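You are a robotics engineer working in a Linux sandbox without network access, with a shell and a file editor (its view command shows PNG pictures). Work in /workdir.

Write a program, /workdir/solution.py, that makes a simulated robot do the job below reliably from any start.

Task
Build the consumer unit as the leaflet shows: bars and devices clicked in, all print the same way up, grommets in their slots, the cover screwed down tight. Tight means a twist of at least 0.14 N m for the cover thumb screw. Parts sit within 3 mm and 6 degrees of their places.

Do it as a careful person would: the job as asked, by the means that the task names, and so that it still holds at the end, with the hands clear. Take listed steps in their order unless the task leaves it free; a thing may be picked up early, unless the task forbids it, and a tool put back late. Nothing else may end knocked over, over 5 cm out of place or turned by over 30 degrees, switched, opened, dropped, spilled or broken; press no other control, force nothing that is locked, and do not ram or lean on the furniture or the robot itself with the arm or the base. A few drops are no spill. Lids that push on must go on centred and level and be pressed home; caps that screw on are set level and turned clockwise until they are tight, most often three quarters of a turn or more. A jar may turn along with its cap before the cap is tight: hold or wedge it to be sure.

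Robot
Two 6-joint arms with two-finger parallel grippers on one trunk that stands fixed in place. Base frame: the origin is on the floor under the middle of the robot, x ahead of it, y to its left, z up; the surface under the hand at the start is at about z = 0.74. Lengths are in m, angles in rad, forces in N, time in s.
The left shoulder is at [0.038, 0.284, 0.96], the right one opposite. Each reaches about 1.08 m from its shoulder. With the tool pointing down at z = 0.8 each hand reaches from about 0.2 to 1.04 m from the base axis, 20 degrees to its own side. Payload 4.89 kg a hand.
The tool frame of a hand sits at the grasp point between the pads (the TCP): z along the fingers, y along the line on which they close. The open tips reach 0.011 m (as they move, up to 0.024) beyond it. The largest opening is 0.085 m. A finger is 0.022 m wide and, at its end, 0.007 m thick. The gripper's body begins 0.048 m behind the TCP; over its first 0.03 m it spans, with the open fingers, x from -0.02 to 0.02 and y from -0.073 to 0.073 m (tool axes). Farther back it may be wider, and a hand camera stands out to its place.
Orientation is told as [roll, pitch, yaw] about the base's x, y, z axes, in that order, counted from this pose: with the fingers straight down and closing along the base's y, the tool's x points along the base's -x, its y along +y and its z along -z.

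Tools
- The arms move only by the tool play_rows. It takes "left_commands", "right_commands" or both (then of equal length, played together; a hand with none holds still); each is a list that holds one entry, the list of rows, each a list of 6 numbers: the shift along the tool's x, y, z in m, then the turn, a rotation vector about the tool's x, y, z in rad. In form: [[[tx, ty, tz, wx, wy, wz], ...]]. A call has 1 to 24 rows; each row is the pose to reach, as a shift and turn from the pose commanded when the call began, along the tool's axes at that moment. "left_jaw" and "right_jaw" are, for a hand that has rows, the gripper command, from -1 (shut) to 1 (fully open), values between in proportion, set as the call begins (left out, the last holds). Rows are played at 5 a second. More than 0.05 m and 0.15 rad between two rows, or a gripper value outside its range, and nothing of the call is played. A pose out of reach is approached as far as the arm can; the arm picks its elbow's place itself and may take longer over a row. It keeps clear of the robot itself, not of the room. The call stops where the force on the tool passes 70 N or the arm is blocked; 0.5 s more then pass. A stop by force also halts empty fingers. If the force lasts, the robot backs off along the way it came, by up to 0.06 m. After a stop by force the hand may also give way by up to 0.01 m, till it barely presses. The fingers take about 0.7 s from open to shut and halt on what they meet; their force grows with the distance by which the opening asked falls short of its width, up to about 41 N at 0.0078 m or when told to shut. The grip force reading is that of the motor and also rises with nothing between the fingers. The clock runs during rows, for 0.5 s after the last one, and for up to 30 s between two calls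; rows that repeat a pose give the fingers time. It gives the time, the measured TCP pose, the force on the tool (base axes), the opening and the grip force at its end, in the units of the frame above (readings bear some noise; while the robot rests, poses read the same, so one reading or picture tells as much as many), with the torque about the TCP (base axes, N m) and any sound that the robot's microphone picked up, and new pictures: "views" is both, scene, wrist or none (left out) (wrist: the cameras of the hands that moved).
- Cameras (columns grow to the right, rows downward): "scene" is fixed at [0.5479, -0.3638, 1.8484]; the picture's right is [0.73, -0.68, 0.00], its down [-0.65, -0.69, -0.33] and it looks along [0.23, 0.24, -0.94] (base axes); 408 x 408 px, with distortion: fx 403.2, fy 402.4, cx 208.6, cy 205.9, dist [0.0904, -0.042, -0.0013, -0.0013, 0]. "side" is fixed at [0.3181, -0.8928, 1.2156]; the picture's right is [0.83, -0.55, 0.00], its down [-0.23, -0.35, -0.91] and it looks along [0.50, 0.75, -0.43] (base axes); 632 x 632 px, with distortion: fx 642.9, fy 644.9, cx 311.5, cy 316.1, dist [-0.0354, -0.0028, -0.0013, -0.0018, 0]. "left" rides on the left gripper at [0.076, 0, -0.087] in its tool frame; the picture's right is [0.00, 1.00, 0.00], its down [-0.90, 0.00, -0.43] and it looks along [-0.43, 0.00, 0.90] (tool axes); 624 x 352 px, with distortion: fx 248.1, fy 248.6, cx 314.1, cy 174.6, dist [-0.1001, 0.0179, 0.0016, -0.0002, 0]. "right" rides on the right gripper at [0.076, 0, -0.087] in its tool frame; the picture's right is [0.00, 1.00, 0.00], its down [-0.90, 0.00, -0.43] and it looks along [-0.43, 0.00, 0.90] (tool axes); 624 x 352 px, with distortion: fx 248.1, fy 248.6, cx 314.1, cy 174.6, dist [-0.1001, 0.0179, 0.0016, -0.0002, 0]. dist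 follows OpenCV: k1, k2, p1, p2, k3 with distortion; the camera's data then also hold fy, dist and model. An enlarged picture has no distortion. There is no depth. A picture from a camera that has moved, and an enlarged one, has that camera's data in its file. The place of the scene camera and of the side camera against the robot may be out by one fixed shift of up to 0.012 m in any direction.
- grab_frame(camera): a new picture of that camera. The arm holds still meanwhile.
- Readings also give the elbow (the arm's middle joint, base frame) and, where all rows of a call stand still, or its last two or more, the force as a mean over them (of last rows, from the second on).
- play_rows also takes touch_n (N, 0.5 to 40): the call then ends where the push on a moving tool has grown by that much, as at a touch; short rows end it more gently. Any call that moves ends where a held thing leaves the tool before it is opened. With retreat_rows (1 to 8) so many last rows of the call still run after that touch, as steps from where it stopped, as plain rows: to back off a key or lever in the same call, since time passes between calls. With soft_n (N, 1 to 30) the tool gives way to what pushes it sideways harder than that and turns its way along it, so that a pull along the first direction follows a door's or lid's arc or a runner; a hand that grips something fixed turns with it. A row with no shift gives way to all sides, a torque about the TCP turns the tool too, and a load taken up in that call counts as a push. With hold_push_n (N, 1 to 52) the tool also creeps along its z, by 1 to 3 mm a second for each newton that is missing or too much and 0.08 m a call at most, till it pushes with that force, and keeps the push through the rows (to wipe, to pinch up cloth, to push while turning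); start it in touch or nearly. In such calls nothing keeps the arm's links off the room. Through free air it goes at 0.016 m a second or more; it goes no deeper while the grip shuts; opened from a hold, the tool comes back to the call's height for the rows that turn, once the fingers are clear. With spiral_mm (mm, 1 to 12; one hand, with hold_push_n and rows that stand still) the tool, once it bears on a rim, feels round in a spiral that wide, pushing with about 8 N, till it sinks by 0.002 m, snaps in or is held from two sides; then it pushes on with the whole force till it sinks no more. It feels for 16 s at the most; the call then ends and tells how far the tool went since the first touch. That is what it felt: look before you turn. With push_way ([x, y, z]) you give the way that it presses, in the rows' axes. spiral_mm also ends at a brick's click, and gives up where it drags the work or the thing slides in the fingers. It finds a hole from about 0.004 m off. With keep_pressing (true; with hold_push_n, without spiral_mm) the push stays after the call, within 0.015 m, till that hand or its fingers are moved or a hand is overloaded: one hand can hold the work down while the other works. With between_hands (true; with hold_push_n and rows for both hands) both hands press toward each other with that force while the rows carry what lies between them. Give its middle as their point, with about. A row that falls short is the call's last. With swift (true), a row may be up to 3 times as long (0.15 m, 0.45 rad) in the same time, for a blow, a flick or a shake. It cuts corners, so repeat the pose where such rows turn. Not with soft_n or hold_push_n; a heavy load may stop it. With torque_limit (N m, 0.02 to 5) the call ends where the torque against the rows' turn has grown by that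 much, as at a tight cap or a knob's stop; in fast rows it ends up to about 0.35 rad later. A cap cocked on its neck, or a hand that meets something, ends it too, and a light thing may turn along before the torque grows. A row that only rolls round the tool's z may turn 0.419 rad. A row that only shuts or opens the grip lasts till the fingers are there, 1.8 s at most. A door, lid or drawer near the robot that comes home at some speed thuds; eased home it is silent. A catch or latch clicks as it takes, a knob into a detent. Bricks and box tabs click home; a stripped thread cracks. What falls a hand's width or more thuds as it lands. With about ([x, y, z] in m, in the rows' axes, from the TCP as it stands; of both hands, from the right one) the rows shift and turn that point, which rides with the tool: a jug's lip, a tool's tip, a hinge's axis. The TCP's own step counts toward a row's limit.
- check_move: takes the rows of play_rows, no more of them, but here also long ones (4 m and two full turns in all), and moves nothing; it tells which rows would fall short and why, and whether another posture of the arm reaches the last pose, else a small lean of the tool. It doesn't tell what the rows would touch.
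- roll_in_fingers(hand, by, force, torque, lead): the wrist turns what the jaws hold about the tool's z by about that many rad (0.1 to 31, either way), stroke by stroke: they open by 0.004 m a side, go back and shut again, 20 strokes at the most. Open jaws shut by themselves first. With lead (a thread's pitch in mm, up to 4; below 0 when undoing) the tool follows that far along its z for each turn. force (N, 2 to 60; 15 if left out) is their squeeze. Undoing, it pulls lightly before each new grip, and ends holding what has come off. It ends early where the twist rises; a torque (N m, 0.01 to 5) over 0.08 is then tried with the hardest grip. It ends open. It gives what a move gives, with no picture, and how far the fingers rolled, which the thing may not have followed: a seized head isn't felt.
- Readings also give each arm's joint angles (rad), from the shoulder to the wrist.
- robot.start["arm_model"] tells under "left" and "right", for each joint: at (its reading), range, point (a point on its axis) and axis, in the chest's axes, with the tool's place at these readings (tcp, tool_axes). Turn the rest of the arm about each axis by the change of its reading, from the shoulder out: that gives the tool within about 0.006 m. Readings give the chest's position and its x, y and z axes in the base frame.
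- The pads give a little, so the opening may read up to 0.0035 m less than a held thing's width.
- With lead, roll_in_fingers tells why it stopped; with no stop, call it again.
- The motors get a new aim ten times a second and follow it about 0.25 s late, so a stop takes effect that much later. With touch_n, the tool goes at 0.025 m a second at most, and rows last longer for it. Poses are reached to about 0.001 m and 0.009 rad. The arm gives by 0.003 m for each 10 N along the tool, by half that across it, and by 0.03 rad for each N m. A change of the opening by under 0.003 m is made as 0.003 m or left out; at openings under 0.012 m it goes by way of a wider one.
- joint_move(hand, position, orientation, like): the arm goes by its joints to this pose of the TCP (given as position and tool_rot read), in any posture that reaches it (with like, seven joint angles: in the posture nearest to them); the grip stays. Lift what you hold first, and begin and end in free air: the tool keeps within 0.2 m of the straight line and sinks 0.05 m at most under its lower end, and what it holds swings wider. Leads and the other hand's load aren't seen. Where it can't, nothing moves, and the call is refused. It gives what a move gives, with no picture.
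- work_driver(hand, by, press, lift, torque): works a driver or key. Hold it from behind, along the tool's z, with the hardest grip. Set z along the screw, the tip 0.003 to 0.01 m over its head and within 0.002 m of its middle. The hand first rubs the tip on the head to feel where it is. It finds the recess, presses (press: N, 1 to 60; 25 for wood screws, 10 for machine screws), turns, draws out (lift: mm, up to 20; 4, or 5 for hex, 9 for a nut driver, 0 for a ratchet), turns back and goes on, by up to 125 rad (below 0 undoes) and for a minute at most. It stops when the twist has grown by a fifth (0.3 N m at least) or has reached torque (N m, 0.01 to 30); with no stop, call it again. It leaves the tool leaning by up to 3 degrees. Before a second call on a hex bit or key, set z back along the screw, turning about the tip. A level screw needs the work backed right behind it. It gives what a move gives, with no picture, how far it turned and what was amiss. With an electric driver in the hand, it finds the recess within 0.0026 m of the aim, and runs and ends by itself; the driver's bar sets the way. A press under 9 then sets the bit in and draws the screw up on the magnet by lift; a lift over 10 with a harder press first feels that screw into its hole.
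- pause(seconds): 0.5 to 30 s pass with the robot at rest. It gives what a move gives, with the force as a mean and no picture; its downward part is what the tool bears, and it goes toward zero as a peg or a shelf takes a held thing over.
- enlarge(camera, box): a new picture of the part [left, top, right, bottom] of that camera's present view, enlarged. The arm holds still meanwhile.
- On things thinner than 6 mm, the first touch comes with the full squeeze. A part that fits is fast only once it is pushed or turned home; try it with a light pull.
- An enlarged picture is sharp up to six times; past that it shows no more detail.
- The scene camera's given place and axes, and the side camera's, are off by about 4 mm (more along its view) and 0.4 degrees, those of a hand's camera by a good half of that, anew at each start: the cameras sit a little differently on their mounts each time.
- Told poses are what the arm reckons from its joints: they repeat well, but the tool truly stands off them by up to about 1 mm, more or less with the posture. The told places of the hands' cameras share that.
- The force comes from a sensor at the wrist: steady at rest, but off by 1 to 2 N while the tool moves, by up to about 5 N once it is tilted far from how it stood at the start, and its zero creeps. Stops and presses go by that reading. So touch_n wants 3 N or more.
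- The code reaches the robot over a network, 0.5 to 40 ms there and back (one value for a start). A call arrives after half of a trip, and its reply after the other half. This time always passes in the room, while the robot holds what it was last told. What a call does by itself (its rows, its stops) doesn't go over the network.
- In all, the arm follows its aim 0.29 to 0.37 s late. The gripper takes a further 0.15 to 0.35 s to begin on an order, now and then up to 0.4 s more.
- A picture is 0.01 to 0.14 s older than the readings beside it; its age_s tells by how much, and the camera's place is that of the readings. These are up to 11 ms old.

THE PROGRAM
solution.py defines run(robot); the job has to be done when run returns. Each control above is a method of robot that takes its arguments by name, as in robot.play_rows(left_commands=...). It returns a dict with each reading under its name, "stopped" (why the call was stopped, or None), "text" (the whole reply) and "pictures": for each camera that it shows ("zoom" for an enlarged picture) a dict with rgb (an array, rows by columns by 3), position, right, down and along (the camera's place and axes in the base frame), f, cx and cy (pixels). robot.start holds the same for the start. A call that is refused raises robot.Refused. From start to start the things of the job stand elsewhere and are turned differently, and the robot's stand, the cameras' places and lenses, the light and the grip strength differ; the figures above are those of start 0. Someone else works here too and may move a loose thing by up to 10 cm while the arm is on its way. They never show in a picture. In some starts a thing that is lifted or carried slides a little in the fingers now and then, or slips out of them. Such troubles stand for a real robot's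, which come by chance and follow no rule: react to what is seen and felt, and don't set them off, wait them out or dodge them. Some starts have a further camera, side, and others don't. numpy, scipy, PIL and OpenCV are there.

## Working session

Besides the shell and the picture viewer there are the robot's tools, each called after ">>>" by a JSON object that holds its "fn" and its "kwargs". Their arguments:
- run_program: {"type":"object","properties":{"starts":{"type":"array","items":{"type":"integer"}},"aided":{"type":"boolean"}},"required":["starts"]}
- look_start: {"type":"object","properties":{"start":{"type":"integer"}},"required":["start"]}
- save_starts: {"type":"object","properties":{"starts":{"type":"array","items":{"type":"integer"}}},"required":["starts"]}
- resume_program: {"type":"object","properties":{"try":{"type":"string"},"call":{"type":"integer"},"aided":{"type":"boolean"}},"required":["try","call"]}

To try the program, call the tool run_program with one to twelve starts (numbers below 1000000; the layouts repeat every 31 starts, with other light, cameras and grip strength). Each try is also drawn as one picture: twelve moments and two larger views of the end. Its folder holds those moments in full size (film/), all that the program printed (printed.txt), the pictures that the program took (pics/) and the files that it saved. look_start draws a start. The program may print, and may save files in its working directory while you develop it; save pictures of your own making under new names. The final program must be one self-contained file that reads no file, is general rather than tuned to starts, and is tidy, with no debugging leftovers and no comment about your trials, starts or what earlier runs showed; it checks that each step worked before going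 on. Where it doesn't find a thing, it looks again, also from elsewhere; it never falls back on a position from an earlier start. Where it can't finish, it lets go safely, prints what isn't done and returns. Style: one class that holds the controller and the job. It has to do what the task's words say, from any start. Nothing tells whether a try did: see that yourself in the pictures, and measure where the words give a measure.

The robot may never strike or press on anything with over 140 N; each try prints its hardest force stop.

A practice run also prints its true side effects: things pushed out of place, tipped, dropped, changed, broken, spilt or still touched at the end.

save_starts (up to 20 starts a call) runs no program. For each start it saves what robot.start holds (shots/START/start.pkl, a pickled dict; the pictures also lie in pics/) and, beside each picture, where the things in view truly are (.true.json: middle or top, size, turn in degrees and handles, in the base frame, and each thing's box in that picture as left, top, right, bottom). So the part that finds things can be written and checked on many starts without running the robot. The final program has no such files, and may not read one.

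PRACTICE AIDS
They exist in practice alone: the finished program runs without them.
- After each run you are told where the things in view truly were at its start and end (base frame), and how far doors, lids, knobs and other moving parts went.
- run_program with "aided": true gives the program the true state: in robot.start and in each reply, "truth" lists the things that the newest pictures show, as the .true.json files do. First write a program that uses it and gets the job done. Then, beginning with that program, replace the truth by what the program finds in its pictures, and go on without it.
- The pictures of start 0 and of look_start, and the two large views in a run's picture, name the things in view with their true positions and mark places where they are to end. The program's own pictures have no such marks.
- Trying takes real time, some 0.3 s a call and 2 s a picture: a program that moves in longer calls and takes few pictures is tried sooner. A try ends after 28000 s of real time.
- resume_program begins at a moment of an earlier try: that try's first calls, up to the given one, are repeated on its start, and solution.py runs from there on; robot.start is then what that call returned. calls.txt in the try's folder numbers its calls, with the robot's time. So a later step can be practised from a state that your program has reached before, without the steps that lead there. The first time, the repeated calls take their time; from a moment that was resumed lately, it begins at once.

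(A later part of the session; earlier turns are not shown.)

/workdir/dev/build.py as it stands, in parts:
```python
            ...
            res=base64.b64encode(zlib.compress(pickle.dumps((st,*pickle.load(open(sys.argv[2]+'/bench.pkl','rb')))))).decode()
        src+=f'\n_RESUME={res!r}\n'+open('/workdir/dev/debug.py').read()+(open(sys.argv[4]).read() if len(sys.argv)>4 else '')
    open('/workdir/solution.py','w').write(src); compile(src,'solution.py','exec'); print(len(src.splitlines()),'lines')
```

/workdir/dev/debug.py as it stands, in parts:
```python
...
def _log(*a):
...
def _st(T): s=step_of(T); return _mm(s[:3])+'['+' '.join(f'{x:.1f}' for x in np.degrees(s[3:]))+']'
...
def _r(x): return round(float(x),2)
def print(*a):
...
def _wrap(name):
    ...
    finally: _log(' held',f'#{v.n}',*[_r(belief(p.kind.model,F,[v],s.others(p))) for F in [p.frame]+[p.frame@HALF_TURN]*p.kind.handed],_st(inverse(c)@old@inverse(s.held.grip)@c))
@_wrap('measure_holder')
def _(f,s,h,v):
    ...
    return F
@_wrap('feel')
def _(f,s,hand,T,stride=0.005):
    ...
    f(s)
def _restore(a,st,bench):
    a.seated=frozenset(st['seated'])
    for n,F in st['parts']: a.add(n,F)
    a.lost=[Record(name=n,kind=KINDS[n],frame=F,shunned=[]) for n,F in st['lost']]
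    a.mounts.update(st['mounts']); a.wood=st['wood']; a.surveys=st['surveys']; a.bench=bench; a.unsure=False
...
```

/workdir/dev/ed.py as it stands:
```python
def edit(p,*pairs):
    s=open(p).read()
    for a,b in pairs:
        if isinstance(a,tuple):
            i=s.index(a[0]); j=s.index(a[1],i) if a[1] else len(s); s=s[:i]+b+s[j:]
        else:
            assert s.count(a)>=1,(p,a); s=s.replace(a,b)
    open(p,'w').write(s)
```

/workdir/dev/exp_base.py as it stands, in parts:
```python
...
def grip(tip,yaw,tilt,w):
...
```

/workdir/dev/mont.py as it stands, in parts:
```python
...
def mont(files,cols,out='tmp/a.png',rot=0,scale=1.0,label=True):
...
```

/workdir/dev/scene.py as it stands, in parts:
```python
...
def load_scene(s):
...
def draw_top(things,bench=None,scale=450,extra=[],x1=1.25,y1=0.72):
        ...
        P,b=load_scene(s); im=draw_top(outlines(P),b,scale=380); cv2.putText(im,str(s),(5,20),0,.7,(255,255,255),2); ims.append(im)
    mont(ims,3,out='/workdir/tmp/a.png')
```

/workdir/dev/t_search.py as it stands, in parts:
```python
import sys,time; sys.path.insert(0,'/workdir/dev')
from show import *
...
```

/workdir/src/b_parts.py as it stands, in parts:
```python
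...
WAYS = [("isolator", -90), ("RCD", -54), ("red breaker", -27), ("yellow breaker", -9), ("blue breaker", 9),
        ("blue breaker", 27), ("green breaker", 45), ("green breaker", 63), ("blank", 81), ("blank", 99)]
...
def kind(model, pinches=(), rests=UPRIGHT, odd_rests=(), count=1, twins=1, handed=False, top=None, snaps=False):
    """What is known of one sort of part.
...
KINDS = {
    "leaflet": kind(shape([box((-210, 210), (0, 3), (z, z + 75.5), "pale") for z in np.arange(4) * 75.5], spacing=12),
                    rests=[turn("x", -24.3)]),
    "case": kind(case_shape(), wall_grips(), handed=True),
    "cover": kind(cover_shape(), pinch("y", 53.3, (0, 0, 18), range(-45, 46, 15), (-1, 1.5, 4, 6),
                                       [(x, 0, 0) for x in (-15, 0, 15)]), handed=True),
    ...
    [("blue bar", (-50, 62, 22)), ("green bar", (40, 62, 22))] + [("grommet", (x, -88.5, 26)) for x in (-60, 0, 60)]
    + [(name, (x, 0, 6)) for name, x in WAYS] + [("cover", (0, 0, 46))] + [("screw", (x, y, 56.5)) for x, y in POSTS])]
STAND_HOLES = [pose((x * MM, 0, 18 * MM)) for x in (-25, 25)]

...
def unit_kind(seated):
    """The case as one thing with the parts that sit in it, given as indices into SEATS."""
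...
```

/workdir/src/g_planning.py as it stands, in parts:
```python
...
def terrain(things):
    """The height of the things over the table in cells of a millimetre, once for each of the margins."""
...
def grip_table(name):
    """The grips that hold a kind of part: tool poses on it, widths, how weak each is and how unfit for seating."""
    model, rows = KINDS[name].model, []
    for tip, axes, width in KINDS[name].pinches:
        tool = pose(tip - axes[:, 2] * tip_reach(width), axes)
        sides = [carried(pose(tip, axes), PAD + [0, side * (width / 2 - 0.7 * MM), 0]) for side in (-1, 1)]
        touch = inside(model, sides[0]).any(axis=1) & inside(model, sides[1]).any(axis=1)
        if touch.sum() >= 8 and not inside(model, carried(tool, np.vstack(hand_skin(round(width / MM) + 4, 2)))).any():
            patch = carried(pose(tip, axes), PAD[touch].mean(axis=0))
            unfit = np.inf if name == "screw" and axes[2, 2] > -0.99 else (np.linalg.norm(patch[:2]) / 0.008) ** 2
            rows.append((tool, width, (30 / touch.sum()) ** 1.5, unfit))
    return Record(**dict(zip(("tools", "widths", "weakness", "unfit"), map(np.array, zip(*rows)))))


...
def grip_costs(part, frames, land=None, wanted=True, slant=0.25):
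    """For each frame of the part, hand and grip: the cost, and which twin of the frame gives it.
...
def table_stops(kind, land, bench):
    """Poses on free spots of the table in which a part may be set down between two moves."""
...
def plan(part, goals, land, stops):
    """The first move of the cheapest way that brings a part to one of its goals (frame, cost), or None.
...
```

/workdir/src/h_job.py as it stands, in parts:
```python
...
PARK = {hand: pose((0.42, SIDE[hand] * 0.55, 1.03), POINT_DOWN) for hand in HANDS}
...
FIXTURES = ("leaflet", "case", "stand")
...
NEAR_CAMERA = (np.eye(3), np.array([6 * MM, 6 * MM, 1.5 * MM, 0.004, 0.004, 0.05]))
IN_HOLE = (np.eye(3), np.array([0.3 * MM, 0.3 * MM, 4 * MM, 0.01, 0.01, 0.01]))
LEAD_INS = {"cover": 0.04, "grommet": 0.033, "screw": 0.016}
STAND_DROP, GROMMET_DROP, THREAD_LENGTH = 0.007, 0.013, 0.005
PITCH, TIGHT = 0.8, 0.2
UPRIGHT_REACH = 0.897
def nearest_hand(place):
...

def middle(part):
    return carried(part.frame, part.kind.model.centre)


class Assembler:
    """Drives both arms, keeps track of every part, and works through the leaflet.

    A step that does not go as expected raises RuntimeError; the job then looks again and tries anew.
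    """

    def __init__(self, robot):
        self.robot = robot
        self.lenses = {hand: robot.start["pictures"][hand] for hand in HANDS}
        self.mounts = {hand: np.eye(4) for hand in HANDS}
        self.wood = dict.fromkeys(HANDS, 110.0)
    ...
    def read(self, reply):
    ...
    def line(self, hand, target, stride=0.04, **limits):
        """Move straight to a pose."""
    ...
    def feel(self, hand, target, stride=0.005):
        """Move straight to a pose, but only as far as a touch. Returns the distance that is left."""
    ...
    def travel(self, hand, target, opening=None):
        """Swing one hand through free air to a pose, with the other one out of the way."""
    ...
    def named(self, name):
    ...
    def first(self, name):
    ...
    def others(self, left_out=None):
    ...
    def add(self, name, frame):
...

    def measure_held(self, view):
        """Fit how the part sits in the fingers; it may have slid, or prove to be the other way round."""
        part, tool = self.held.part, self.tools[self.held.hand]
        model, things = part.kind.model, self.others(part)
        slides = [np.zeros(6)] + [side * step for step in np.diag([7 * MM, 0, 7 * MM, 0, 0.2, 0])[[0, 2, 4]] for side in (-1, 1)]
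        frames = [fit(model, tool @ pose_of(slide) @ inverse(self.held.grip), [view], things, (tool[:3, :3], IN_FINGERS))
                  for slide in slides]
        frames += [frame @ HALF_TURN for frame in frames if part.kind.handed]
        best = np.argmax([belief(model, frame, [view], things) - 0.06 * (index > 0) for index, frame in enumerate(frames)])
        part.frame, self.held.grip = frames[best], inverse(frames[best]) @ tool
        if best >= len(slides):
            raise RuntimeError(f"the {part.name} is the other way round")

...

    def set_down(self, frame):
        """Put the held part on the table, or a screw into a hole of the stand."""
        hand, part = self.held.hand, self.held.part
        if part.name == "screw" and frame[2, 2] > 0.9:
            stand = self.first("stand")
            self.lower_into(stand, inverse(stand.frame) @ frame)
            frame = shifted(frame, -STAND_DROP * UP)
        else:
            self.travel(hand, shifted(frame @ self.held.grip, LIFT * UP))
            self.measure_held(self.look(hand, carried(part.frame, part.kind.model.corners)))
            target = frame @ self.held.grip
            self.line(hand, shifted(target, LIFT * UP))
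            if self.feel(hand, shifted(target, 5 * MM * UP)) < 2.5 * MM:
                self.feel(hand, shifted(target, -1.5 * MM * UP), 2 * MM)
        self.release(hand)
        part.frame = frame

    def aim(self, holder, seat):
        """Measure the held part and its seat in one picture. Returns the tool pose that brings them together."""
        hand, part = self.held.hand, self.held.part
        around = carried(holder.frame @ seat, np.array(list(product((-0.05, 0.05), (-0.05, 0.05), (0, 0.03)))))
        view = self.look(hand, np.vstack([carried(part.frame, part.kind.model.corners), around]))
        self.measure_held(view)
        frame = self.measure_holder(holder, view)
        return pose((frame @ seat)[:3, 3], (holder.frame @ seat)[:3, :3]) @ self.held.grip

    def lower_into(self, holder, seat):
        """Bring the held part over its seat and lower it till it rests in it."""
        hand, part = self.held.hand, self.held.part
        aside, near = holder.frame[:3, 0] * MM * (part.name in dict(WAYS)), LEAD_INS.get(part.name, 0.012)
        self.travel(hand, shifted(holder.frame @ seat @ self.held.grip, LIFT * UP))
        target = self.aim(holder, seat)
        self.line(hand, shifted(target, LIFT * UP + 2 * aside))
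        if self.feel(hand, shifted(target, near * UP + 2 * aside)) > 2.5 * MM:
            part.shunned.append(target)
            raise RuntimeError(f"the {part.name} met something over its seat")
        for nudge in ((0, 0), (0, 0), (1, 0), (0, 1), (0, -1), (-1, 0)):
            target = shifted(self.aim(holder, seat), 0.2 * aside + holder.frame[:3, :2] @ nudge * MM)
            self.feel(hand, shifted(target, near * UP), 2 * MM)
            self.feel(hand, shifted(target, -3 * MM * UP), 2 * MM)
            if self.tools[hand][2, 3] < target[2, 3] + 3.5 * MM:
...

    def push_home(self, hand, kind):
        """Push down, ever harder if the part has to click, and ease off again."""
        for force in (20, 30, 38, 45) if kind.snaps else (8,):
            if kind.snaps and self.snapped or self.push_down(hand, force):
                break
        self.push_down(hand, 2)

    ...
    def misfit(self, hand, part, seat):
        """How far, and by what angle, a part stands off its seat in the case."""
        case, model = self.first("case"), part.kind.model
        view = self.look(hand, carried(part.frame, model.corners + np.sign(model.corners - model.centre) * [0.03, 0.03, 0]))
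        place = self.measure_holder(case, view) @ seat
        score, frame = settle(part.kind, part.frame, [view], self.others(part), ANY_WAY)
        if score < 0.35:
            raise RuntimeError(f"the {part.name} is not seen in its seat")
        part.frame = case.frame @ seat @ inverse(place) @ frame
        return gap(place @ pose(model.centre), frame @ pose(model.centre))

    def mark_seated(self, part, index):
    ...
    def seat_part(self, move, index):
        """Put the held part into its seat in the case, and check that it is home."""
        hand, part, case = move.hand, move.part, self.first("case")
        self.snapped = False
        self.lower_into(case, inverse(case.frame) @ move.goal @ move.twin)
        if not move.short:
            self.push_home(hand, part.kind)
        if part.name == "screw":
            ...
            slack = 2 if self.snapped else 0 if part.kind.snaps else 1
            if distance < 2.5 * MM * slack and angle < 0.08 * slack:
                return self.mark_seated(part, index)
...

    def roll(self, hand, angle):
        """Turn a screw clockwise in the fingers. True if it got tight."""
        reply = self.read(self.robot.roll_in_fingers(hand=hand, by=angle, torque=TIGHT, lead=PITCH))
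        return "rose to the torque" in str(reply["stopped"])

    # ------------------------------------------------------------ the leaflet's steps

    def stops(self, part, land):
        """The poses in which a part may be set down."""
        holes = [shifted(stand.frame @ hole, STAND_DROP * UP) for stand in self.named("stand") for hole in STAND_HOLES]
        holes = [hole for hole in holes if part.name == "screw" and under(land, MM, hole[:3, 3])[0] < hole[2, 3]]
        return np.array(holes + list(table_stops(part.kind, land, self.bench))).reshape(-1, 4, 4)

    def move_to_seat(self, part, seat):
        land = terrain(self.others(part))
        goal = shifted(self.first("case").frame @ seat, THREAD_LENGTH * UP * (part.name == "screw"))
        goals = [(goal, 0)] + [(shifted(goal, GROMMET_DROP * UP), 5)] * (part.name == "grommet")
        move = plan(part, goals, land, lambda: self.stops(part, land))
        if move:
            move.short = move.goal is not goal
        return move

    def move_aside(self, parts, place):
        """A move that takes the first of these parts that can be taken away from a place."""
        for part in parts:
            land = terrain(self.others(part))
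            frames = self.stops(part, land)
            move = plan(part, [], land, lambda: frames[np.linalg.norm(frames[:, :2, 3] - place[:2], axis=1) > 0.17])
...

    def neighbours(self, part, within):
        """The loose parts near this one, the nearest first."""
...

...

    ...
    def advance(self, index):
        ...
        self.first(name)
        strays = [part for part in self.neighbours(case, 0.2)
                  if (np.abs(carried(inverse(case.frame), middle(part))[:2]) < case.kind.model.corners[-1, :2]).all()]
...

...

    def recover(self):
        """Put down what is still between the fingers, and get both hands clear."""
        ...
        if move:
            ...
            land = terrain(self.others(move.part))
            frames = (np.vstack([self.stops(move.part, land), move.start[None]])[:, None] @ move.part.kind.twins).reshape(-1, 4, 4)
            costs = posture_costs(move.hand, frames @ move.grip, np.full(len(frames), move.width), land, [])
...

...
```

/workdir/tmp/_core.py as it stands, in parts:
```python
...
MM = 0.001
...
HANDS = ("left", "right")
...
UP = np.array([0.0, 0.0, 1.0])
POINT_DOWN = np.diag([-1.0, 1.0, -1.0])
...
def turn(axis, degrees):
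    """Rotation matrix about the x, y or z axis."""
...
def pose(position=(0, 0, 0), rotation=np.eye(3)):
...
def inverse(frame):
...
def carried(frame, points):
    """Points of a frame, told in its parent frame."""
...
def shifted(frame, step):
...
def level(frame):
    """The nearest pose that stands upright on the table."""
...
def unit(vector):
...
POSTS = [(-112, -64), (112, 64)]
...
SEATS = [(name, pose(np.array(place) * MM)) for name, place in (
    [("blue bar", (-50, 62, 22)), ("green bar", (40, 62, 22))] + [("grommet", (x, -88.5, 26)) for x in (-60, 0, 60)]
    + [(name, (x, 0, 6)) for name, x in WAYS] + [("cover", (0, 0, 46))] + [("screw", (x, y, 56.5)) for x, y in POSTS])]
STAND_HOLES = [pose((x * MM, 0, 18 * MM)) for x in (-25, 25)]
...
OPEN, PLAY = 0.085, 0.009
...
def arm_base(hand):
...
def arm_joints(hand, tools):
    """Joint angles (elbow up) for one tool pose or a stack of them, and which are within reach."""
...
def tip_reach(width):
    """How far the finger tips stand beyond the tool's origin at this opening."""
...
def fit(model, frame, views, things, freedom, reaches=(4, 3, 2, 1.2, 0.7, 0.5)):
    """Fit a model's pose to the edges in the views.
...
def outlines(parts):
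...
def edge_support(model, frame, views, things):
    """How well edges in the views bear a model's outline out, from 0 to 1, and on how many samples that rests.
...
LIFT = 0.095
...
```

```bash
cd /workdir; python3 -c "import pyflakes" ; python3 -c "import pylint"; cat > dev/t_plan.py <<'EOF'
import sys,time; sys.path.insert(0,'/workdir/dev')
from scene import *
exec(open('/workdir/src/h_job.py').read())
def tilt(T): return int(round(np.degrees(np.arccos(np.clip(-T[2,2],-1,1)))*np.sign(T[2,0]+1e-9)))
class Fake(Assembler):
    def __init__(s,P,bench):
        s.parts,s.lost,s.seated,s.bench,s.held=[],[],frozenset(),bench,None; s.txt=''
        for p in P: s.add(p.name,p.frame)
        s.tools=dict(PARK); s.widths=dict.fromkeys(HANDS,OPEN); s.rows=0; s.tr=0
    def follow(s,hand,path,opening=None,**k):
        s.tools[hand]=path[-1]; s.rows+=len(path)
        if opening is not None: s.widths[hand]=opening
    def carry_out(s,m,index=None):
        end=m.goal@m.twin; s.txt+=f" {m.hand[0]}{m.width*1000:.0f}[{tilt(m.start@m.grip)}>{tilt(end@m.grip)}]{m.cost:.0f}"+('s' if m.final and m.short else '')+('' if m.part.name==SEATS[s.index][0] else '!'+m.part.name)
        t=time.time(); s.travel(m.hand,shifted(m.start@m.grip,LIFT*UP),m.width); s.held=m; s.travel(m.hand,shifted(end@m.grip,LIFT*UP)); s.held=None; s.tr+=time.time()-t
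        m.part.frame=end
        if m.final: s.mark_seated(m.part,index)
    def grasp(s,m): s.m=m; s.tools[m.hand]=m.start@m.grip; s.txt+=f' drag {m.hand[0]}{tilt(m.start@m.grip)} {np.round(m.grip[:2,3]*1000)}'; s.p0=m.start[:3,3]; return True
    def release(s,h): s.txt+=f' by {np.round((s.first("case").frame[:2,3]-s.p0[:2])*1000)}'; s.tools[h]=shifted(s.tools[h],LIFT*UP)
    def look(s,h): return None
    def measure_holder(s,*a): pass
for n in map(int,sys.argv[1:]):
    a=Fake(*load_scene(n)); T0=time.time()
    for i,(name,seat) in enumerate(SEATS):
        a.index=i; a.txt+='|'+name.replace(' breaker','')[:5]
        try:
            for step in [a.draw_case_near]*(name=='cover')+[a.advance]:
                for k in range(6):
                    if step(i): break
                else: a.txt+=' LOOP'
        except RuntimeError as e: a.txt+=' ERR '+str(e)
    print(n,round(time.time()-T0),'route',round(a.tr),a.txt,flush=True)
EOF
export OMP_NUM_THREADS=1 OPENBLAS_NUM_THREADS=1; (timeout 560 python3 dev/t_plan.py 0 1 2 3 4 5 > tmp/fa.txt 2>&1 &  timeout 560 python3 dev/t_plan.py 6 7 8 9 13 14 > tmp/fb.txt 2>&1; wait); cut -c1-700 tmp/fa.txt tmp/fb.txt
```

```text
0 26 route 4 |blue  r56[-30>60]12 l56[15>15]3|green r56[0>0]20 r56[-30>60]12 r56[15>15]3|gromm l12[0>0]2|gromm l12[0>0]2|gromm r12[0>0]2|isola r46[0>0]9 r45[60>-30]4|RCD r45[60>-30]5|red r45[0>0]3|yello r45[0>0]3|blue r45[0>0]3|blue r45[0>0]3|green r45[0>0]3|green r45[0>0]3|blank r45[60>-30]6|blank r45[-45>45]6|cover drag l30 [-100.   88.] by [-10. -10.] l53[0>0]3|screw l20[-30>60]17 l20[0>0]6|screw l20[-30>60]17 r20[0>0]7
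1 17 route 5 |blue  r56[0>0]20 l56[-30>60]12 l56[15>15]3|green r56[-30>60]12 r56[15>15]3|gromm l12[0>0]2|gromm l12[0>0]2|gromm l12[0>0]2|isola r46[-15>-15]11 r45[-45>45]5|RCD r45[-45>45]5|red r45[15>15]4|yello r45[15>15]4|blue r45[15>15]4|blue r45[0>0]3|green r45[0>0]2|green r45[0>0]2|blank r45[60>-30]6|blank r45[60>-30]6|cover drag l30 [-40.  88.] by [-30. -10.] l53[0>0]3|screw l20[-30>60]17 l20[0>0]6|screw l20[30>-60]18 r20[0>0]7
2 16 route 5 |blue  l56[-30>60]12 l56[-15>-15]3|green r25[15>15]23 r56[-30>60]13 l56[-15>-15]3|gromm l12[0>0]2|gromm l12[0>0]2|gromm l12[0>0]2|isola r45[-30>60]8 l36[0>0]1|RCD l45[-15>75]9 l45[0>0]1|red r45[45>45]7|yello r45[45>45]6|blue l45[15>15]4|blue r45[30>30]5|green r45[30>30]5|green r45[30>30]5|blank r45[-45>45]7|blank r45[-45>45]7|cover drag l30 [134. -44.] by [ -50. -150.] l53[15>15]7|screw l20[-30>60]17 l20[0>0]6|screw ERR there is no way to take the screw
3 19 route 4 |blue  l56[-30>60]13 l56[0>0]3|green r56[0>0]21 r56[-30>60]12 l56[-15>-15]3|gromm l12[0>0]2|gromm l12[0>0]2|gromm l12[0>0]2|isola r45[-30>60]6|RCD r45[-30>60]6|red r45[45>45]6|yello l45[0>0]3|blue l45[0>0]3|blue r45[30>30]4|green l45[15>15]4|green r45[15>15]4|blank r45[15>15]4|blank r45[30>-60]9|cover drag l0 [-90. -88.] by [-40.  40.] l53[0>0]6|screw l20[-30>60]17 l20[0>0]6|screw ERR there is no way to take the screw
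4 16 route 5 |blue  r56[-30>60]11 r56[0>0]2|green r56[-30>60]11 l56[0>0]2|gromm l12[60>60]8|gromm l12[0>0]10 l12[45>45]5|gromm l12[30>30]8|isola r45[-30>60]8 r36[0>0]1|RCD r46[0>0]10 l45[-45>45]5|red r45[0>0]3|yello r45[0>0]3|blue r45[15>15]4|blue r18[0>0]8 l45[0>0]3|green r45[15>15]4|green r45[15>15]4|blank l45[60>-30]6|blank l45[45>-45]7|cover drag r15 [-35.  88.] by [-30. -20.] l53[0>0]3|screw l20[-30>60]17 r20[0>0]7|screw l20[15>15]26 l20[-30>60]17 l20[0>0]6
5 25 route 5 |blue  r56[0>0]20 r56[-30>60]11 l56[0>0]2|green r56[0>0]21 r56[-30>60]12 l56[15>15]3|gromm l12[0>0]2|gromm l12[0>0]2|gromm l12[0>0]2|isola r46[0>0]10 l45[60>-30]4|RCD r45[-45>45]5|red r45[30>30]7|yello r45[30>30]5|blue l45[15>15]4|blue r45[30>30]4|green l45[15>15]4|green r45[15>15]4|blank r45[60>-30]6|blank r45[60>-30]6|cover drag l15 [-95.  88.] by [-50. -70.] l53[0>0]6|screw l20[30>-60]18 l20[0>0]6|screw l20[-15>75]19 r20[0>0]7
6 27 route 5 |blue  r56[-30>60]12 l56[-15>-15]3|green r25[15>15]22 r56[-30>60]12 l56[-15>-15]3|gromm l12[0>0]2|gromm l12[0>0]2|gromm l12[0>0]2|isola r45[-30>60]8 l45[0>0]1|RCD l45[15>15]2|red r18[30>30]8 l45[0>0]3|yello r45[45>45]7|blue r45[45>45]7|blue r45[45>45]6|green l45[15>15]4|green r18[30>30]9 l45[15>15]4|blank r45[60>-30]6|blank r45[-45>45]7|cover l20[0>0]6!screw l20[0>0]6!screw l20[0>0]6!screw l20[0>0]6!screw l20[0>0]6!screw l20[0>0]6!screw LOOP l53[0>0]6|screw l20[-30>60]17 l20[0>0]6|screw ERR there is no way to take the screw
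7 13 route 4 |blue  l56[-30>60]12 l56[15>15]3|green r56[-30>60]12 r56[15>15]3|gromm l12[0>0]2|gromm r12[0>0]2|gromm r12[0>0]2|isola r46[0>0]9 r45[60>-30]4|RCD l45[60>-30]6|red r45[15>15]4|yello r45[15>15]4|blue r45[0>0]3|blue r45[0>0]3|green r45[0>0]3|green r45[0>0]3|blank r45[60>-30]6|blank r45[60>-30]6|cover r20[60>60]21!screw ERR there is no room to slide the case|screw r20[-30>60]17 l20[0>0]6|screw ERR there is no way to take the screw
8 24 route 5 |blue  r56[-30>60]18 r56[30>30]7|green r56[-30>60]13 r56[15>15]4|gromm l12[0>0]2|gromm l12[0>0]2|gromm l12[0>0]2|isola r46[-15>-15]10 l45[60>-30]4|RCD l45[-15>75]9 l45[0>0]1|red r45[30>30]4|yello r45[15>15]4|blue l45[15>15]4|blue r45[15>15]4|green l45[0>0]3|green r18[-15>-15]8 l45[0>0]3|blank r45[60>-30]6|blank r45[-45>45]6|cover drag r30 [134. -44.] by [-30. -60.] l53[0>0]3|screw l20[-30>60]17 l20[0>0]6|screw l20[60>60]41 l20[-15>75]19 r20[0>0]7
9 22 route 5 |blue  l56[-30>60]12 l56[15>15]3|green r25[0>0]20 r56[-30>60]12 r56[-15>-15]3|gromm l12[0>0]2|gromm r12[0>0]2|gromm l12[0>0]2|isola r46[15>15]10 r45[-45>45]4|RCD r45[-45>45]5|red r45[0>0]3|yello r45[0>0]3|blue r45[0>0]3|blue r45[0>0]2|green r45[0>0]3|green r45[0>0]3|blank r45[0>0]3|blank r46[0>0]11 r45[60>-30]6|cover drag r0 [-30. -88.] by [-30.   0.] l53[0>0]6|screw l20[-30>60]17 l20[0>0]6|screw r20[-30>60]17 r20[0>0]7
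13 34 route 5 |blue  r25[0>0]20 r56[-30>60]11 l56[0>0]2|green l25[0>0]19 l56[-30>60]11 l56[0>0]2|gromm r12[30>30]4|gromm l12[0>0]11 r12[45>45]6|gromm l32[-15>-15]11s|isola l45[-45>45]5|RCD r45[-15>75]9 r45[0>0]1|red r45[15>15]4|yello r45[15>15]4|blue r45[15>15]4|blue r45[15>15]4|green l45[0>0]3|green r18[0>0]7 l45[0>0]3|blank r45[-30>60]11 l45[0>0]3|blank r46[0>0]11 l45[60>-30]6|cover drag l15 [-25.  88.] by [-20.   0.] l53[0>0]6|screw l20[-30>60]17 r20[0>0]7|screw ERR the screw is not found
14 16 route 4 |blue  l56[-30>60]13 l56[0>0]2|green r56[-30>60]12 l56[-15>-15]3|gromm l12[0>0]2|gromm l12[0>0]2|gromm l12[0>0]2|isola r46[0>0]9 l45[60>-30]4|RCD l45[0>0]10 l45[60>-30]5|red r45[30>30]5|yello r45[15>15]4|blue r45[15>15]4|blue r45[15>15]4|green r45[15>15]4|green r45[0>0]4|blank r45[60>-30]6|blank r45[-45>45]6|cover drag l30 [-40.  88.] by [-50. -10.] l53[0>0]3|screw l20[-30>60]17 l20[0>0]6|screw l20[-30>60]18 r20[0>0]7Traceback (most recent call last):
  File "<string>", line 1, in <module>
    import pyflakes
ModuleNotFoundError: No module named 'pyflakes'
Traceback (most recent call last):
  File "<string>", line 1, in <module>
    import pylint
ModuleNotFoundError: No module named 'pylint'
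```

```bash
cd /workdir; cat > dev/t_top.py <<'EOF'
import sys; sys.path.insert(0,'/workdir/dev')
from scene import *
ims=[]
for s in [0,1,2,3,4,5,6,7,8,9,13,14]:
    P,b=load_scene(s); P=[p for p in P if p.name in('case','cover','stand','screw','leaflet')]
    im=draw_top(outlines(P),b,scale=380); cv2.putText(im,str(s),(5,20),0,.7,(255,255,255),2); ims.append(im)
    c=[p for p in P if p.name=='case'][0]; st=[p for p in P if p.name=='stand'][0]
    R=lambda p:[round(float(np.linalg.norm((p-arm_base(h))[:2])),3) for h in HANDS]
    print(s,'case',c.frame[:2,3].round(3),'posts',[R(carried(c.frame,np.array([x,y,0])*MM)) for x,y in POSTS],'stand',st.frame[:2,3].round(3),[R((st.frame@h)[:3,3]) for h in STAND_HOLES])
mont(ims,3,out='/workdir/tmp/a.png')
for z in (0.76,0.78,0.81,0.83,0.86,0.9,0.93):
    r=np.arange(0.8,1.0,0.001); T=np.array([pose(arm_base('left')*[1,1,0]+[x,0,z],POINT_DOWN) for x in r]); print(z,r[arm_joints('left',T)[1]].max())
EOF
python3 dev/t_top.py
```

```text
0 case [ 0.845 -0.008] posts [[0.787, 0.891], [1.007, 0.901]] stand [0.68  0.104] [[0.684, 0.828], [0.707, 0.796]]
1 case [0.85  0.029] posts [[0.778, 0.918], [0.991, 0.918]] stand [0.68  0.155] [[0.665, 0.863], [0.685, 0.829]]
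2 case [0.89  0.117] posts [[0.793, 1.009], [0.983, 0.986]] stand [0.731 0.255] [[0.685, 0.969], [0.697, 0.934]]
3 case [0.854 0.141] posts [[0.754, 1.0], [0.939, 0.962]] stand [0.681 0.256] [[0.649, 0.9], [0.636, 0.936]]
4 case [ 0.856 -0.014] posts [[1.024, 0.921], [0.793, 0.885]] stand [0.681 0.105] [[0.708, 0.797], [0.685, 0.829]]
5 case [0.855 0.092] posts [[0.754, 0.948], [0.972, 0.961]] stand [0.68  0.204] [[0.648, 0.898], [0.665, 0.862]]
6 case [0.903 0.141] posts [[0.807, 1.042], [0.979, 0.998]] stand [0.73  0.255] [[0.696, 0.933], [0.684, 0.969]]
7 case [ 0.86  -0.006] posts [[0.797, 0.899], [1.021, 0.921]] stand [0.679 0.105] [[0.706, 0.795], [0.684, 0.828]]
8 case [0.849 0.08 ] posts [[0.76, 0.949], [0.966, 0.937]] stand [0.679 0.205] [[0.648, 0.897], [0.664, 0.862]]
9 case [ 0.847 -0.025] posts [[0.786, 0.862], [1.025, 0.916]] stand [0.68  0.055] [[0.707, 0.796], [0.733, 0.766]]
13 case [0.854 0.029] posts [[0.986, 0.906], [0.792, 0.936]] stand [0.68  0.155] [[0.665, 0.863], [0.684, 0.829]]
14 case [0.85  0.079] posts [[0.762, 0.949], [0.967, 0.938]] stand [0.68  0.204] [[0.649, 0.898], [0.665, 0.862]]
0.76 0.9200000000000002
0.78 0.9190000000000002
0.81 0.9160000000000001
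0.83 0.9140000000000001
0.86 0.9090000000000001
0.9 0.9010000000000001
0.93 0.8940000000000001
```

View /workdir/tmp/a.png

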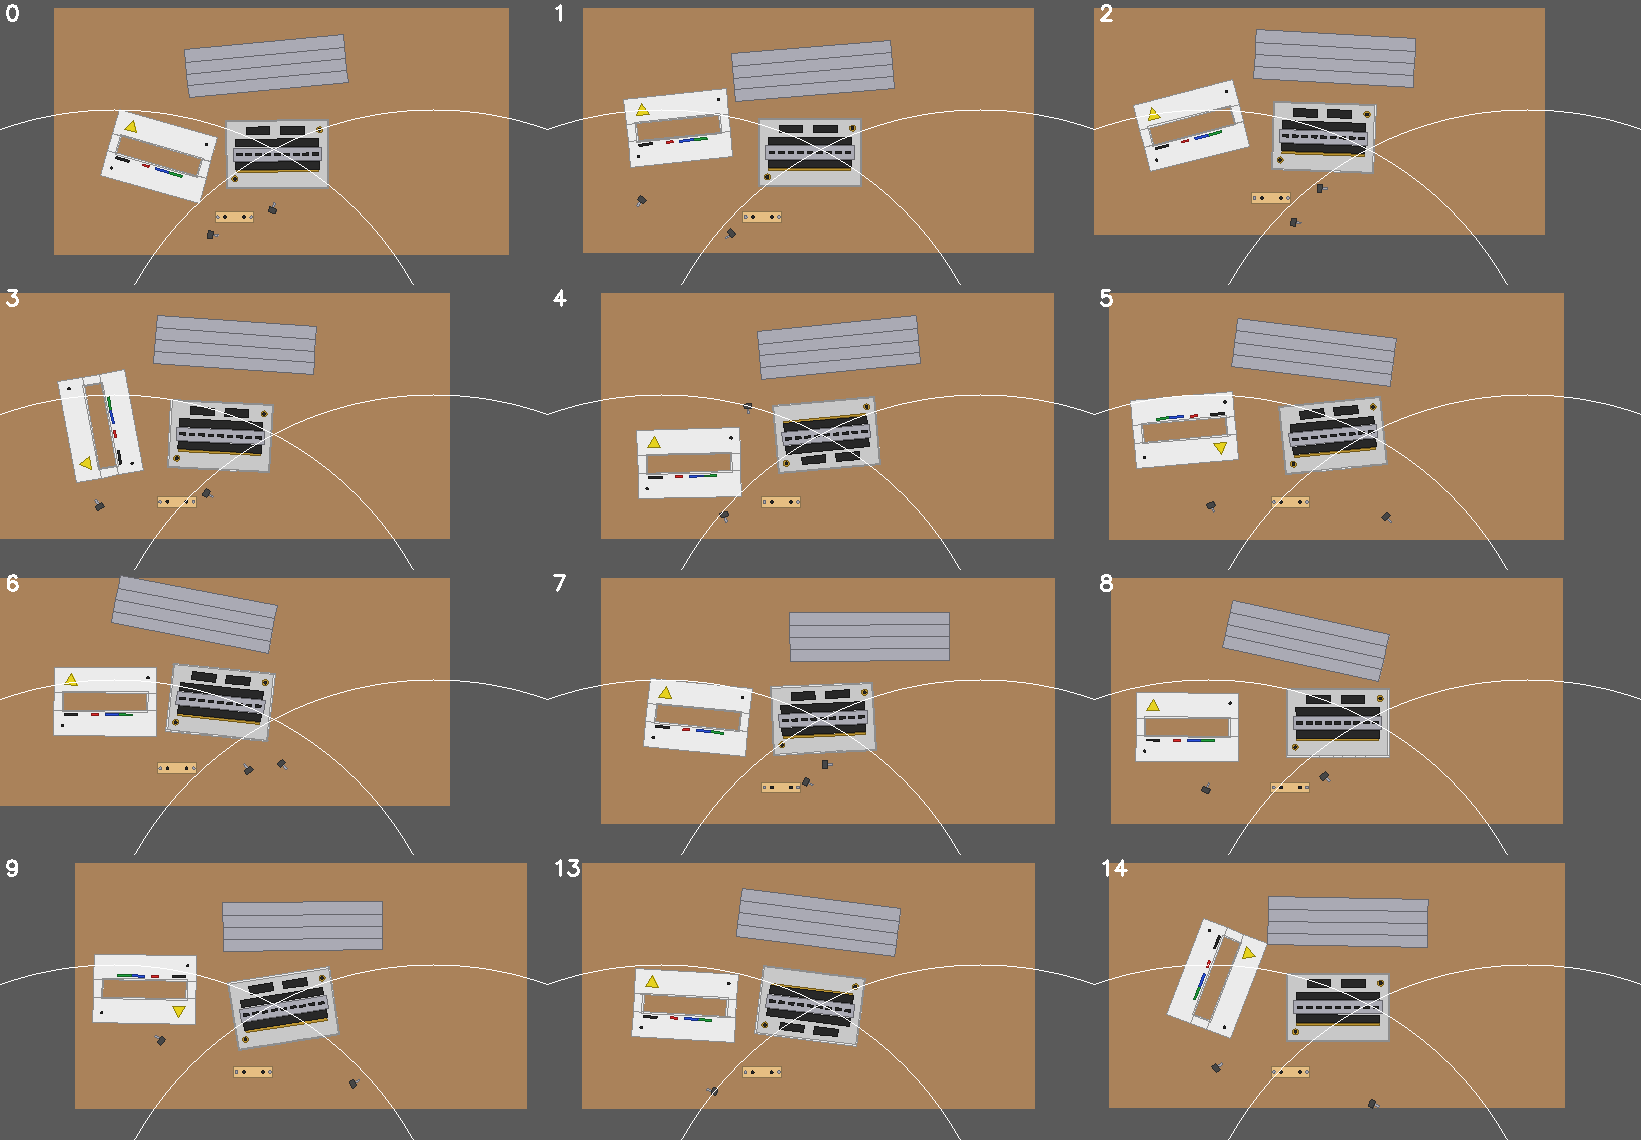

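```bash
cd /workdir; cp -r src tmp/src_v2; python3 - <<'EOF'
import sys; sys.path.insert(0,'dev')
from ed import edit
edit('src/b_parts.py',('(x, y, 56.5)) for x, y in POSTS])]\nSTAND_HOLES = [pose((x * MM, 0, 18 * MM)) for x in (-25, 25)]','(x, y, 61.5)) for x, y in POSTS])]'))
edit('src/g_planning.py',('''            unfit = np.inf if name == "screw" and axes[2, 2] > -0.99 else (np.linalg.norm(patch[:2]) / 0.008) ** 2
            rows.append((tool, width, (30 / touch.sum()) ** 1.5, unfit))''','''            rows.append((tool, width, (30 / touch.sum()) ** 1.5, (np.linalg.norm(patch[:2]) / 0.008) ** 2))'''))
edit('src/h_job.py',
("STAND_DROP, GROMMET_DROP, THREAD_LENGTH = 0.007, 0.013, 0.005","GROMMET_DROP, THREAD_LENGTH = 0.013, 0.005"),
('''def middle(part):
    return carried(part.frame, part.kind.model.centre)
''','''def middle(part):
    return carried(part.frame, part.kind.model.centre)


def within_case(frame, points, spare=0.0):
    """Whether any of the points lies within the outline that the case has in this pose."""
    return (np.abs(carried(inverse(frame), points)[..., :2]) < KINDS["case"].model.corners[-1, :2] + spare).all(axis=-1).any()


def upright(hand, place):
    """The pose of a hand that points straight down at a place, with its wrist in the middle of its range."""
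    away = place - arm_base(hand)
    return pose(place, turn("z", np.degrees(np.arctan2(away[1], away[0]))) @ POINT_DOWN)
'''),
(('    def measure_holder(','    def measure_held('),'''    def measure_case(self, view):
        """The pose of the case as this picture shows it, with its height as the camera has it."""
        case = self.first("case")
        model, things = case.kind.model, self.others(case)
        frame = fit(model, case.frame, [view], things, NEAR_CAMERA)
        support, count = edge_support(model, frame, [view], things)
        if count > 30 and support < 0.45:
            raise RuntimeError("the case is not where it was")
        case.frame = level(frame)
        return frame

'''),
(('    def set_down(','    def push_home('),'''    def set_down(self, frame):
        """Put the held part on the table."""
        hand, part = self.held.hand, self.held.part
        self.travel(hand, shifted(frame @ self.held.grip, LIFT * UP))
        self.measure_held(self.look(hand, carried(part.frame, part.kind.model.corners)))
        target = frame @ self.held.grip
        self.line(hand, shifted(target, LIFT * UP))
        if self.feel(hand, shifted(target, 5 * MM * UP)) < 2.5 * MM:
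            self.feel(hand, shifted(target, -1.5 * MM * UP), 2 * MM)
        self.release(hand)
        part.frame = frame

    def aim(self, seat):
        """Measure the held part and its seat in one picture. Returns the tool pose that brings them together."""
        hand, part, case = self.held.hand, self.held.part, self.first("case")
        around = carried(case.frame @ seat, np.array(list(product((-0.05, 0.05), (-0.05, 0.05), (0, 0.03)))))
        view = self.look(hand, np.vstack([carried(part.frame, part.kind.model.corners), around]))
        self.measure_held(view)
        frame = self.measure_case(view)
        return pose((frame @ seat)[:3, 3], (case.frame @ seat)[:3, :3]) @ self.held.grip

    def lower_into(self, seat):
        """Bring the held part over its seat and lower it till it rests in it."""
        hand, part, case = self.held.hand, self.held.part, self.first("case")
        aside, near = case.frame[:3, 0] * MM * (part.name in dict(WAYS)), LEAD_INS.get(part.name, 0.012)
        self.travel(hand, shifted(case.frame @ seat @ self.held.grip, LIFT * UP))
        target = self.aim(seat)
        self.line(hand, shifted(target, LIFT * UP + 2 * aside))
        if self.feel(hand, shifted(target, near * UP + 2 * aside)) > 2.5 * MM:
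            part.shunned.append(target)
            raise RuntimeError(f"the {part.name} met something over its seat")
        for nudge in ((0, 0), (0, 0), (1, 0), (0, 1), (0, -1), (-1, 0)):
            target = shifted(self.aim(seat), 0.2 * aside + case.frame[:3, :2] @ nudge * MM)
            self.feel(hand, shifted(target, near * UP), 2 * MM)
            self.feel(hand, shifted(target, -3 * MM * UP), 2 * MM)
            if self.tools[hand][2, 3] < target[2, 3] + 3.5 * MM:
                return
            self.line(hand, shifted(target, near * UP + aside), 0.01)
        part.shunned.append(target)
        raise RuntimeError(f"the {part.name} does not go into its seat")

'''),
("place = self.measure_holder(case, view) @ seat\n        score","place = self.measure_case(view) @ seat\n        score"),
(('        self.lower_into(case, inverse(case.frame) @ move.goal @ move.twin)','            if distance < 2.5 * MM * slack'),'''        self.lower_into(inverse(case.frame) @ move.goal @ move.twin)
        if not move.short:
            self.push_home(hand, part.kind)
        self.release(hand)
        for attempt in range(3):
            distance, angle = self.misfit(hand, part, SEATS[index][1] @ move.twin)
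            slack = 3 if part.name == "screw" else 2 if self.snapped else 0 if part.kind.snaps else 1
'''),
(('    def roll(self','    def neighbours('),'''    def roll(self, hand, angle):
        """Turn a screw clockwise in the fingers. True if it got tight."""
        reply = self.read(self.robot.roll_in_fingers(hand=hand, by=angle, torque=TIGHT, lead=PITCH))
        return "rose to the torque" in str(reply["stopped"])

    # ------------------------------------------------------------ the leaflet's steps

    def move_to_seat(self, part, seat):
        land, goal = terrain(self.others(part)), self.first("case").frame @ seat
        goals = [(goal, 0)] + [(shifted(goal, GROMMET_DROP * UP), 5)] * (part.name == "grommet")
        move = plan(part, goals, land, lambda: table_stops(part.kind, land, self.bench))
        if move:
            move.short = move.goal is not goal
        return move

    def move_aside(self, parts, places):
        """A move that takes the first of these parts that can be taken well away from some places."""
        for part in parts:
            land = terrain(self.others(part) + [(KINDS["case"].model, place) for place in places])
            stops = table_stops(part.kind, land, self.bench)
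            stops = stops[np.linalg.norm(stops[:, :2, 3] - middle(part)[:2], axis=1) > 0.06]
            move = plan(part, [], terrain(self.others(part)), lambda: stops)
            if move:
                return move
        return None

'''),
(('        strays = [part for part in self.neighbours(case, 0.2)','    def recover('),'''        strays = [part for part in self.neighbours(case, 0.2) if within_case(case.frame, middle(part))]
        move = self.move_aside([part for part in strays if part.name != name], [])
        if not move:
            wanted = [part for part in strays if part.name == name] or self.named(name)
            move = min(filter(None, (self.move_to_seat(part, seat) for part in wanted)), key=lambda entry: entry.cost, default=None)
            move = move or self.move_aside(self.neighbours(wanted[0], 0.17), [level(wanted[0].frame)])
        if not move:
            raise RuntimeError(f"there is no way to take the {name}")
        self.carry_out(move, index)
        return index in self.seated

    def draw_case_near(self, index):
        """Slide the case towards where an upright hand reaches each of its posts. True once it is there."""
        case = self.first("case")
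        posts = carried(case.frame, np.array([(x, y, 0) for x, y in POSTS]) * MM)

        def reach(shift):
            return max(np.linalg.norm((place - arm_base(nearest_hand(place)))[:2]) for place in posts + shift)

        def in_the_way(shift):
            return [part for part in self.parts if part is not case and within_case(
                case.frame, carried(part.frame, part.kind.model.edges[::4, :3])[:, None] - np.outer([0.25, 0.5, 0.75, 1], shift),
                0.03 if part.name == "screw" else 0.006)]

        if reach(np.zeros(3)) < UPRIGHT_REACH:
            return True
        shifts = [0.01 * np.array([x, y, 0]) for x in range(-16, 1) for y in range(-25, 26)]
        shift = min((shift for shift in shifts if reach(shift) < UPRIGHT_REACH - 0.008), key=lambda shift: np.linalg.norm(shift)
                    + sum(9 if part.name in FIXTURES else 0.03 + part.kind.model.radius for part in in_the_way(shift)))
        move = self.move_aside([part for part in in_the_way(shift) if part.name not in FIXTURES],
                               [shifted(case.frame, share * shift) for share in (0.7, 1.4)])
        if move:
            self.carry_out(move)
        else:
            self.slide_case(case, shift)
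        return False

    def slide_case(self, case, shift):
        """Take the case by a wall, as nearly on the line of the pull as can be, and slide it."""
        grips, empty = grip_table("case"), Record(name="case", kind=KINDS["case"], shunned=case.shunned)
        land = terrain(self.others(case) + [(KINDS[SEATS[index][0]].model, case.frame @ SEATS[index][1]) for index in self.seated])
        costs = grip_costs(empty, [case.frame], land)[0][0] + grip_costs(empty, [shifted(case.frame, shift)])[0][0]
        lever = np.cross((case.frame @ grips.tools)[:, :3, 3] - case.frame[:3, 3], unit(shift))[:, 2]
        h, g = np.unravel_index((costs + grips.weakness + (lever / 0.025) ** 2).argmin(), costs.shape)
        move = Record(part=case, hand=HANDS[h], start=case.frame, grip=grips.tools[g], width=grips.widths[g])
        if self.grasp(move):
            self.line(move.hand, shifted(self.tools[move.hand], shift), 0.005)
            case.frame = level(self.tools[move.hand] @ inverse(move.grip))
            self.release(move.hand)
            self.measure_case(self.look(move.hand))

    def tighten(self, index):
        """Turn a screw that stands in its post till it is down and tight. True if it is."""
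        case, seat, model = self.first("case"), SEATS[index][1], KINDS["screw"].model
        hand, tight = nearest_hand((case.frame @ seat)[:3, 3]), False
        self.travel(hand, upright(hand, (case.frame @ seat)[:3, 3] + 0.065 * UP), 0.02 + PLAY)
        for _ in range(8):
            view = self.look(hand)
            place = shifted(self.measure_case(view) @ seat, -THREAD_LENGTH * UP)
            things = [(unit_kind(self.seated - {index}).model, case.frame)]
            frame = fit(model, shifted(place, THREAD_LENGTH / 2 * UP), [view], things, IN_HOLE)
            proud = np.clip(frame[2, 3] - place[2, 3], 0, THREAD_LENGTH)
            if tight and proud < 2.5 * MM:
                break
            target = upright(hand, place[:3, 3] + (proud + 4 * MM + tip_reach(0.02)) * UP)
            self.line(hand, pose((*target[:2, 3], self.tools[hand][2, 3]), target[:3, :3]), opening=0.02 + PLAY)
            if self.feel(hand, target) > 2.5 * MM:
                raise RuntimeError("the fingers met something on their way to the screw")
            tight = self.roll(hand, 6 * np.pi)
            self.line(hand, shifted(self.tools[hand], 0.03 * UP), 0.015)
        else:
            raise RuntimeError("the screw does not get tight")
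        self.line(hand, shifted(self.tools[hand], 0.06 * UP))
        return True

'''),
("np.vstack([self.stops(move.part, land), move.start[None]])","np.vstack([table_stops(move.part.kind, land, self.bench), move.start[None]])"),
)
edit('dev/debug.py',(("@_wrap('measure_holder')","@_wrap('feel')"),'''@_wrap('measure_case')
def _(f,s,v):
    h=s.first('case'); old=h.frame
    try: F=f(s,v)
    except RuntimeError: F=fit(h.kind.model,old,[v],s.others(h),NEAR_CAMERA); raise
    finally: a,n=edge_support(h.kind.model,F,[v],s.others(h)); _log(' case',f'#{v.n}',_r(a),int(n),_st(inverse(old)@F))
    return F
'''),
("def _restore(a,st,bench):\n","""def _restore(a,st,bench):
    if 'seated' not in st: st=dict(st,lost=[],seated=[i for n,F,i in st['parts'] if i is not None],parts=[(n,F) for n,F,i in st['parts'] if i is None])
"""))
edit('dev/t_plan.py',('measure_holder','measure_case'),("for i,(name,seat) in enumerate(SEATS):\n","for i,(name,seat) in enumerate(SEATS):\n        if i<15 and os.environ.get('LATE'): a.mark_seated(a.first(name),i); continue\n"))
EOF
export LATE=1 OMP_NUM_THREADS=1 OPENBLAS_NUM_THREADS=1; (timeout 560 python3 dev/t_plan.py 0 1 2 3 4 5 > tmp/fa.txt 2>&1 &  timeout 560 python3 dev/t_plan.py 6 7 8 9 13 14 > tmp/fb.txt 2>&1; wait); cut -c1-700 tmp/fa.txt tmp/fb.txt; cat dev/exp_screw.py; grep -n "==" runs/012_start0/log.txt | tail -4
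```

```text
0 6 route 1 |cover drag r-15 [134. -39.] by [  0. -40.] l53[15>15]4|screw l20[-30>60]17|screw r20[-30>60]17
1 2 route 1 |cover drag l30 [-40.  88.] by [-30. -10.] l53[0>0]3|screw l20[-30>60]17|screw r20[30>-60]19
2 2 route 0 |cover drag l0 [ 90. -88.] by [-70. -80.] l53[0>0]6|screw l20[0>0]6 ERR there is no way to take the screw|screw ERR there is no way to take the screw
3 2 route 1 |cover l20[0>0]7!screw drag l30 [20. 88.] by [-50.  20.] l53[0>0]6|screw l20[-30>60]17|screw r20[-30>60]17
4 2 route 1 |cover drag r15 [-35.  88.] by [-30. -20.] l53[0>0]3|screw l20[45>-45]21|screw l20[15>15]24 l20[-30>60]17
5 2 route 1 |cover drag l15 [-95.  88.] by [-50. -70.] l53[0>0]6|screw l20[30>-60]19|screw r20[30>-60]20
6 7 route 1 |cover r20[0>0]6!screw l20[0>0]6!screw drag l0 [ 90. -88.] by [-80. -90.] l53[0>0]6|screw l20[-30>60]17|screw r20[-30>60]17
7 3 route 1 |cover drag l45 [-44.  88.] by [-30. -20.] l53[0>0]6|screw r20[60>60]39 r20[-30>60]17|screw ERR there is no way to take the screw
8 3 route 1 |cover l20[15>15]7!screw drag l15 [-95.  88.] by [-40. -30.] l53[0>0]3|screw l20[-30>60]17|screw l20[0>0]24 r20[-30>60]17
9 2 route 1 |cover drag r0 [-30. -88.] by [-30.   0.] l53[0>0]6|screw l20[-30>60]17|screw r20[-30>60]17
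13 1 route 0 |cover drag l15 [-25.  88.] by [-20.   0.] l53[0>0]6|screw r20[-30>60]17|screw ERR the screw is not found
14 2 route 1 |cover drag l30 [-40.  88.] by [-50. -10.] l53[0>0]3|screw l20[-30>60]17|screw r20[-30>60]18
def _screw(s,move,seat):
    hand,part,case=move.hand,move.part,s.named('case')[0]
    def head(): return _mm(carried(inverse(case.frame),(s.tools[hand]@inverse(move.grip))[:3,3]))
    def rd(): return [_R[0][hand+k] for k in('_wrist_force','_torque','_width')]+_R[0][hand+'_joint angles'][-1:]
    def see(tag):
        v=s.look(hand,carried(case.frame@seat,np.array(list(product((-.03,.03),(-.03,.03),(-.02,.02))))))
        F=fit([(part.kind.model,np.eye(4))],s.tools[hand]@inverse(move.grip),[v],s.others(part),ANY_WAY); C=s.named('cover')[0]
        G=fit([(C.kind.model,np.eye(4))],C.frame,[v],s.others(C),NEAR_CAMERA)
        _log(tag,f'#{v.n}','tool says',head(),'seen on cover',_st(inverse(G)@F),'cover',_st(inverse(C.frame)@G))
    s.travel(hand,shifted(case.frame@seat@move.twin@move.grip,LIFT*UP))
    v=s.look(hand); s.measure_held(v); s.measure_holder(case,v)
    T=case.frame@seat@move.twin@move.grip
    s.line(hand,shifted(T,0.02*UP)); see('above')
    s.feel(hand,shifted(T,-0.013*UP),2*MM); _log('touch',head(),rd()); see('touch')
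    s.push_down(hand,5); _log('pushed',head(),rd(),_R[0]['hand'] if 0 else _R[0][hand+'_joint angles'])
    s.held=None
    def say(tag,r): _log(tag,head(),rd(),[l for l in r['text'].split('\n') if not l.startswith(('left','right','chest','time'))],{k:v for k,v in r.items() if not k.startswith(('left','right','chest','text','pict'))})
    for k in range(4):
        r=s.read(s.robot.roll_in_fingers(hand=hand,by=31,torque=0.2,lead=0.8)); say('roll',r); see('rolled')
        if r['stopped']: break
    for lim in (0.1,0.2):
        q=arm_joints(hand,s.tools[hand])[0][5]*SIDE[hand]; s.line(hand,s.tools[hand]@pose(rotation=turn('z',np.degrees(q))))
        s.set_jaws(hand,0.0); s.read(s.robot.pause(seconds=0.5)); t0=s.tools[hand]; _log('shut',rd())
        st=s.follow(hand,[t0@pose(rotation=turn('z',1.0*k)) for k in range(1,25)],torque_limit=lim); say(f'twist {lim} {st} {np.degrees(gap(t0,s.tools[hand])[1]):.1f}',_R[0])
        s.read(s.robot.pause(seconds=0.5)); _log('rest',rd()); s.set_jaws(hand,0.029); _log('open',rd()); see('tw')
    raise SystemExit
def _EXP(a):
    Assembler.screw_in=_screw
    a.advance(*SEATS[-2])
283: 467  857.5 == cover [0.0 0.0 46.0] real 977
290: 505  911.8 == cover [0.0 0.0 46.0] real 1026
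305: 529  958.8 == screw [-112.0 -64.0 68.0] real 1087
316: 549  999.9 == screw [-112.0 -64.0 68.0] real 1128
```

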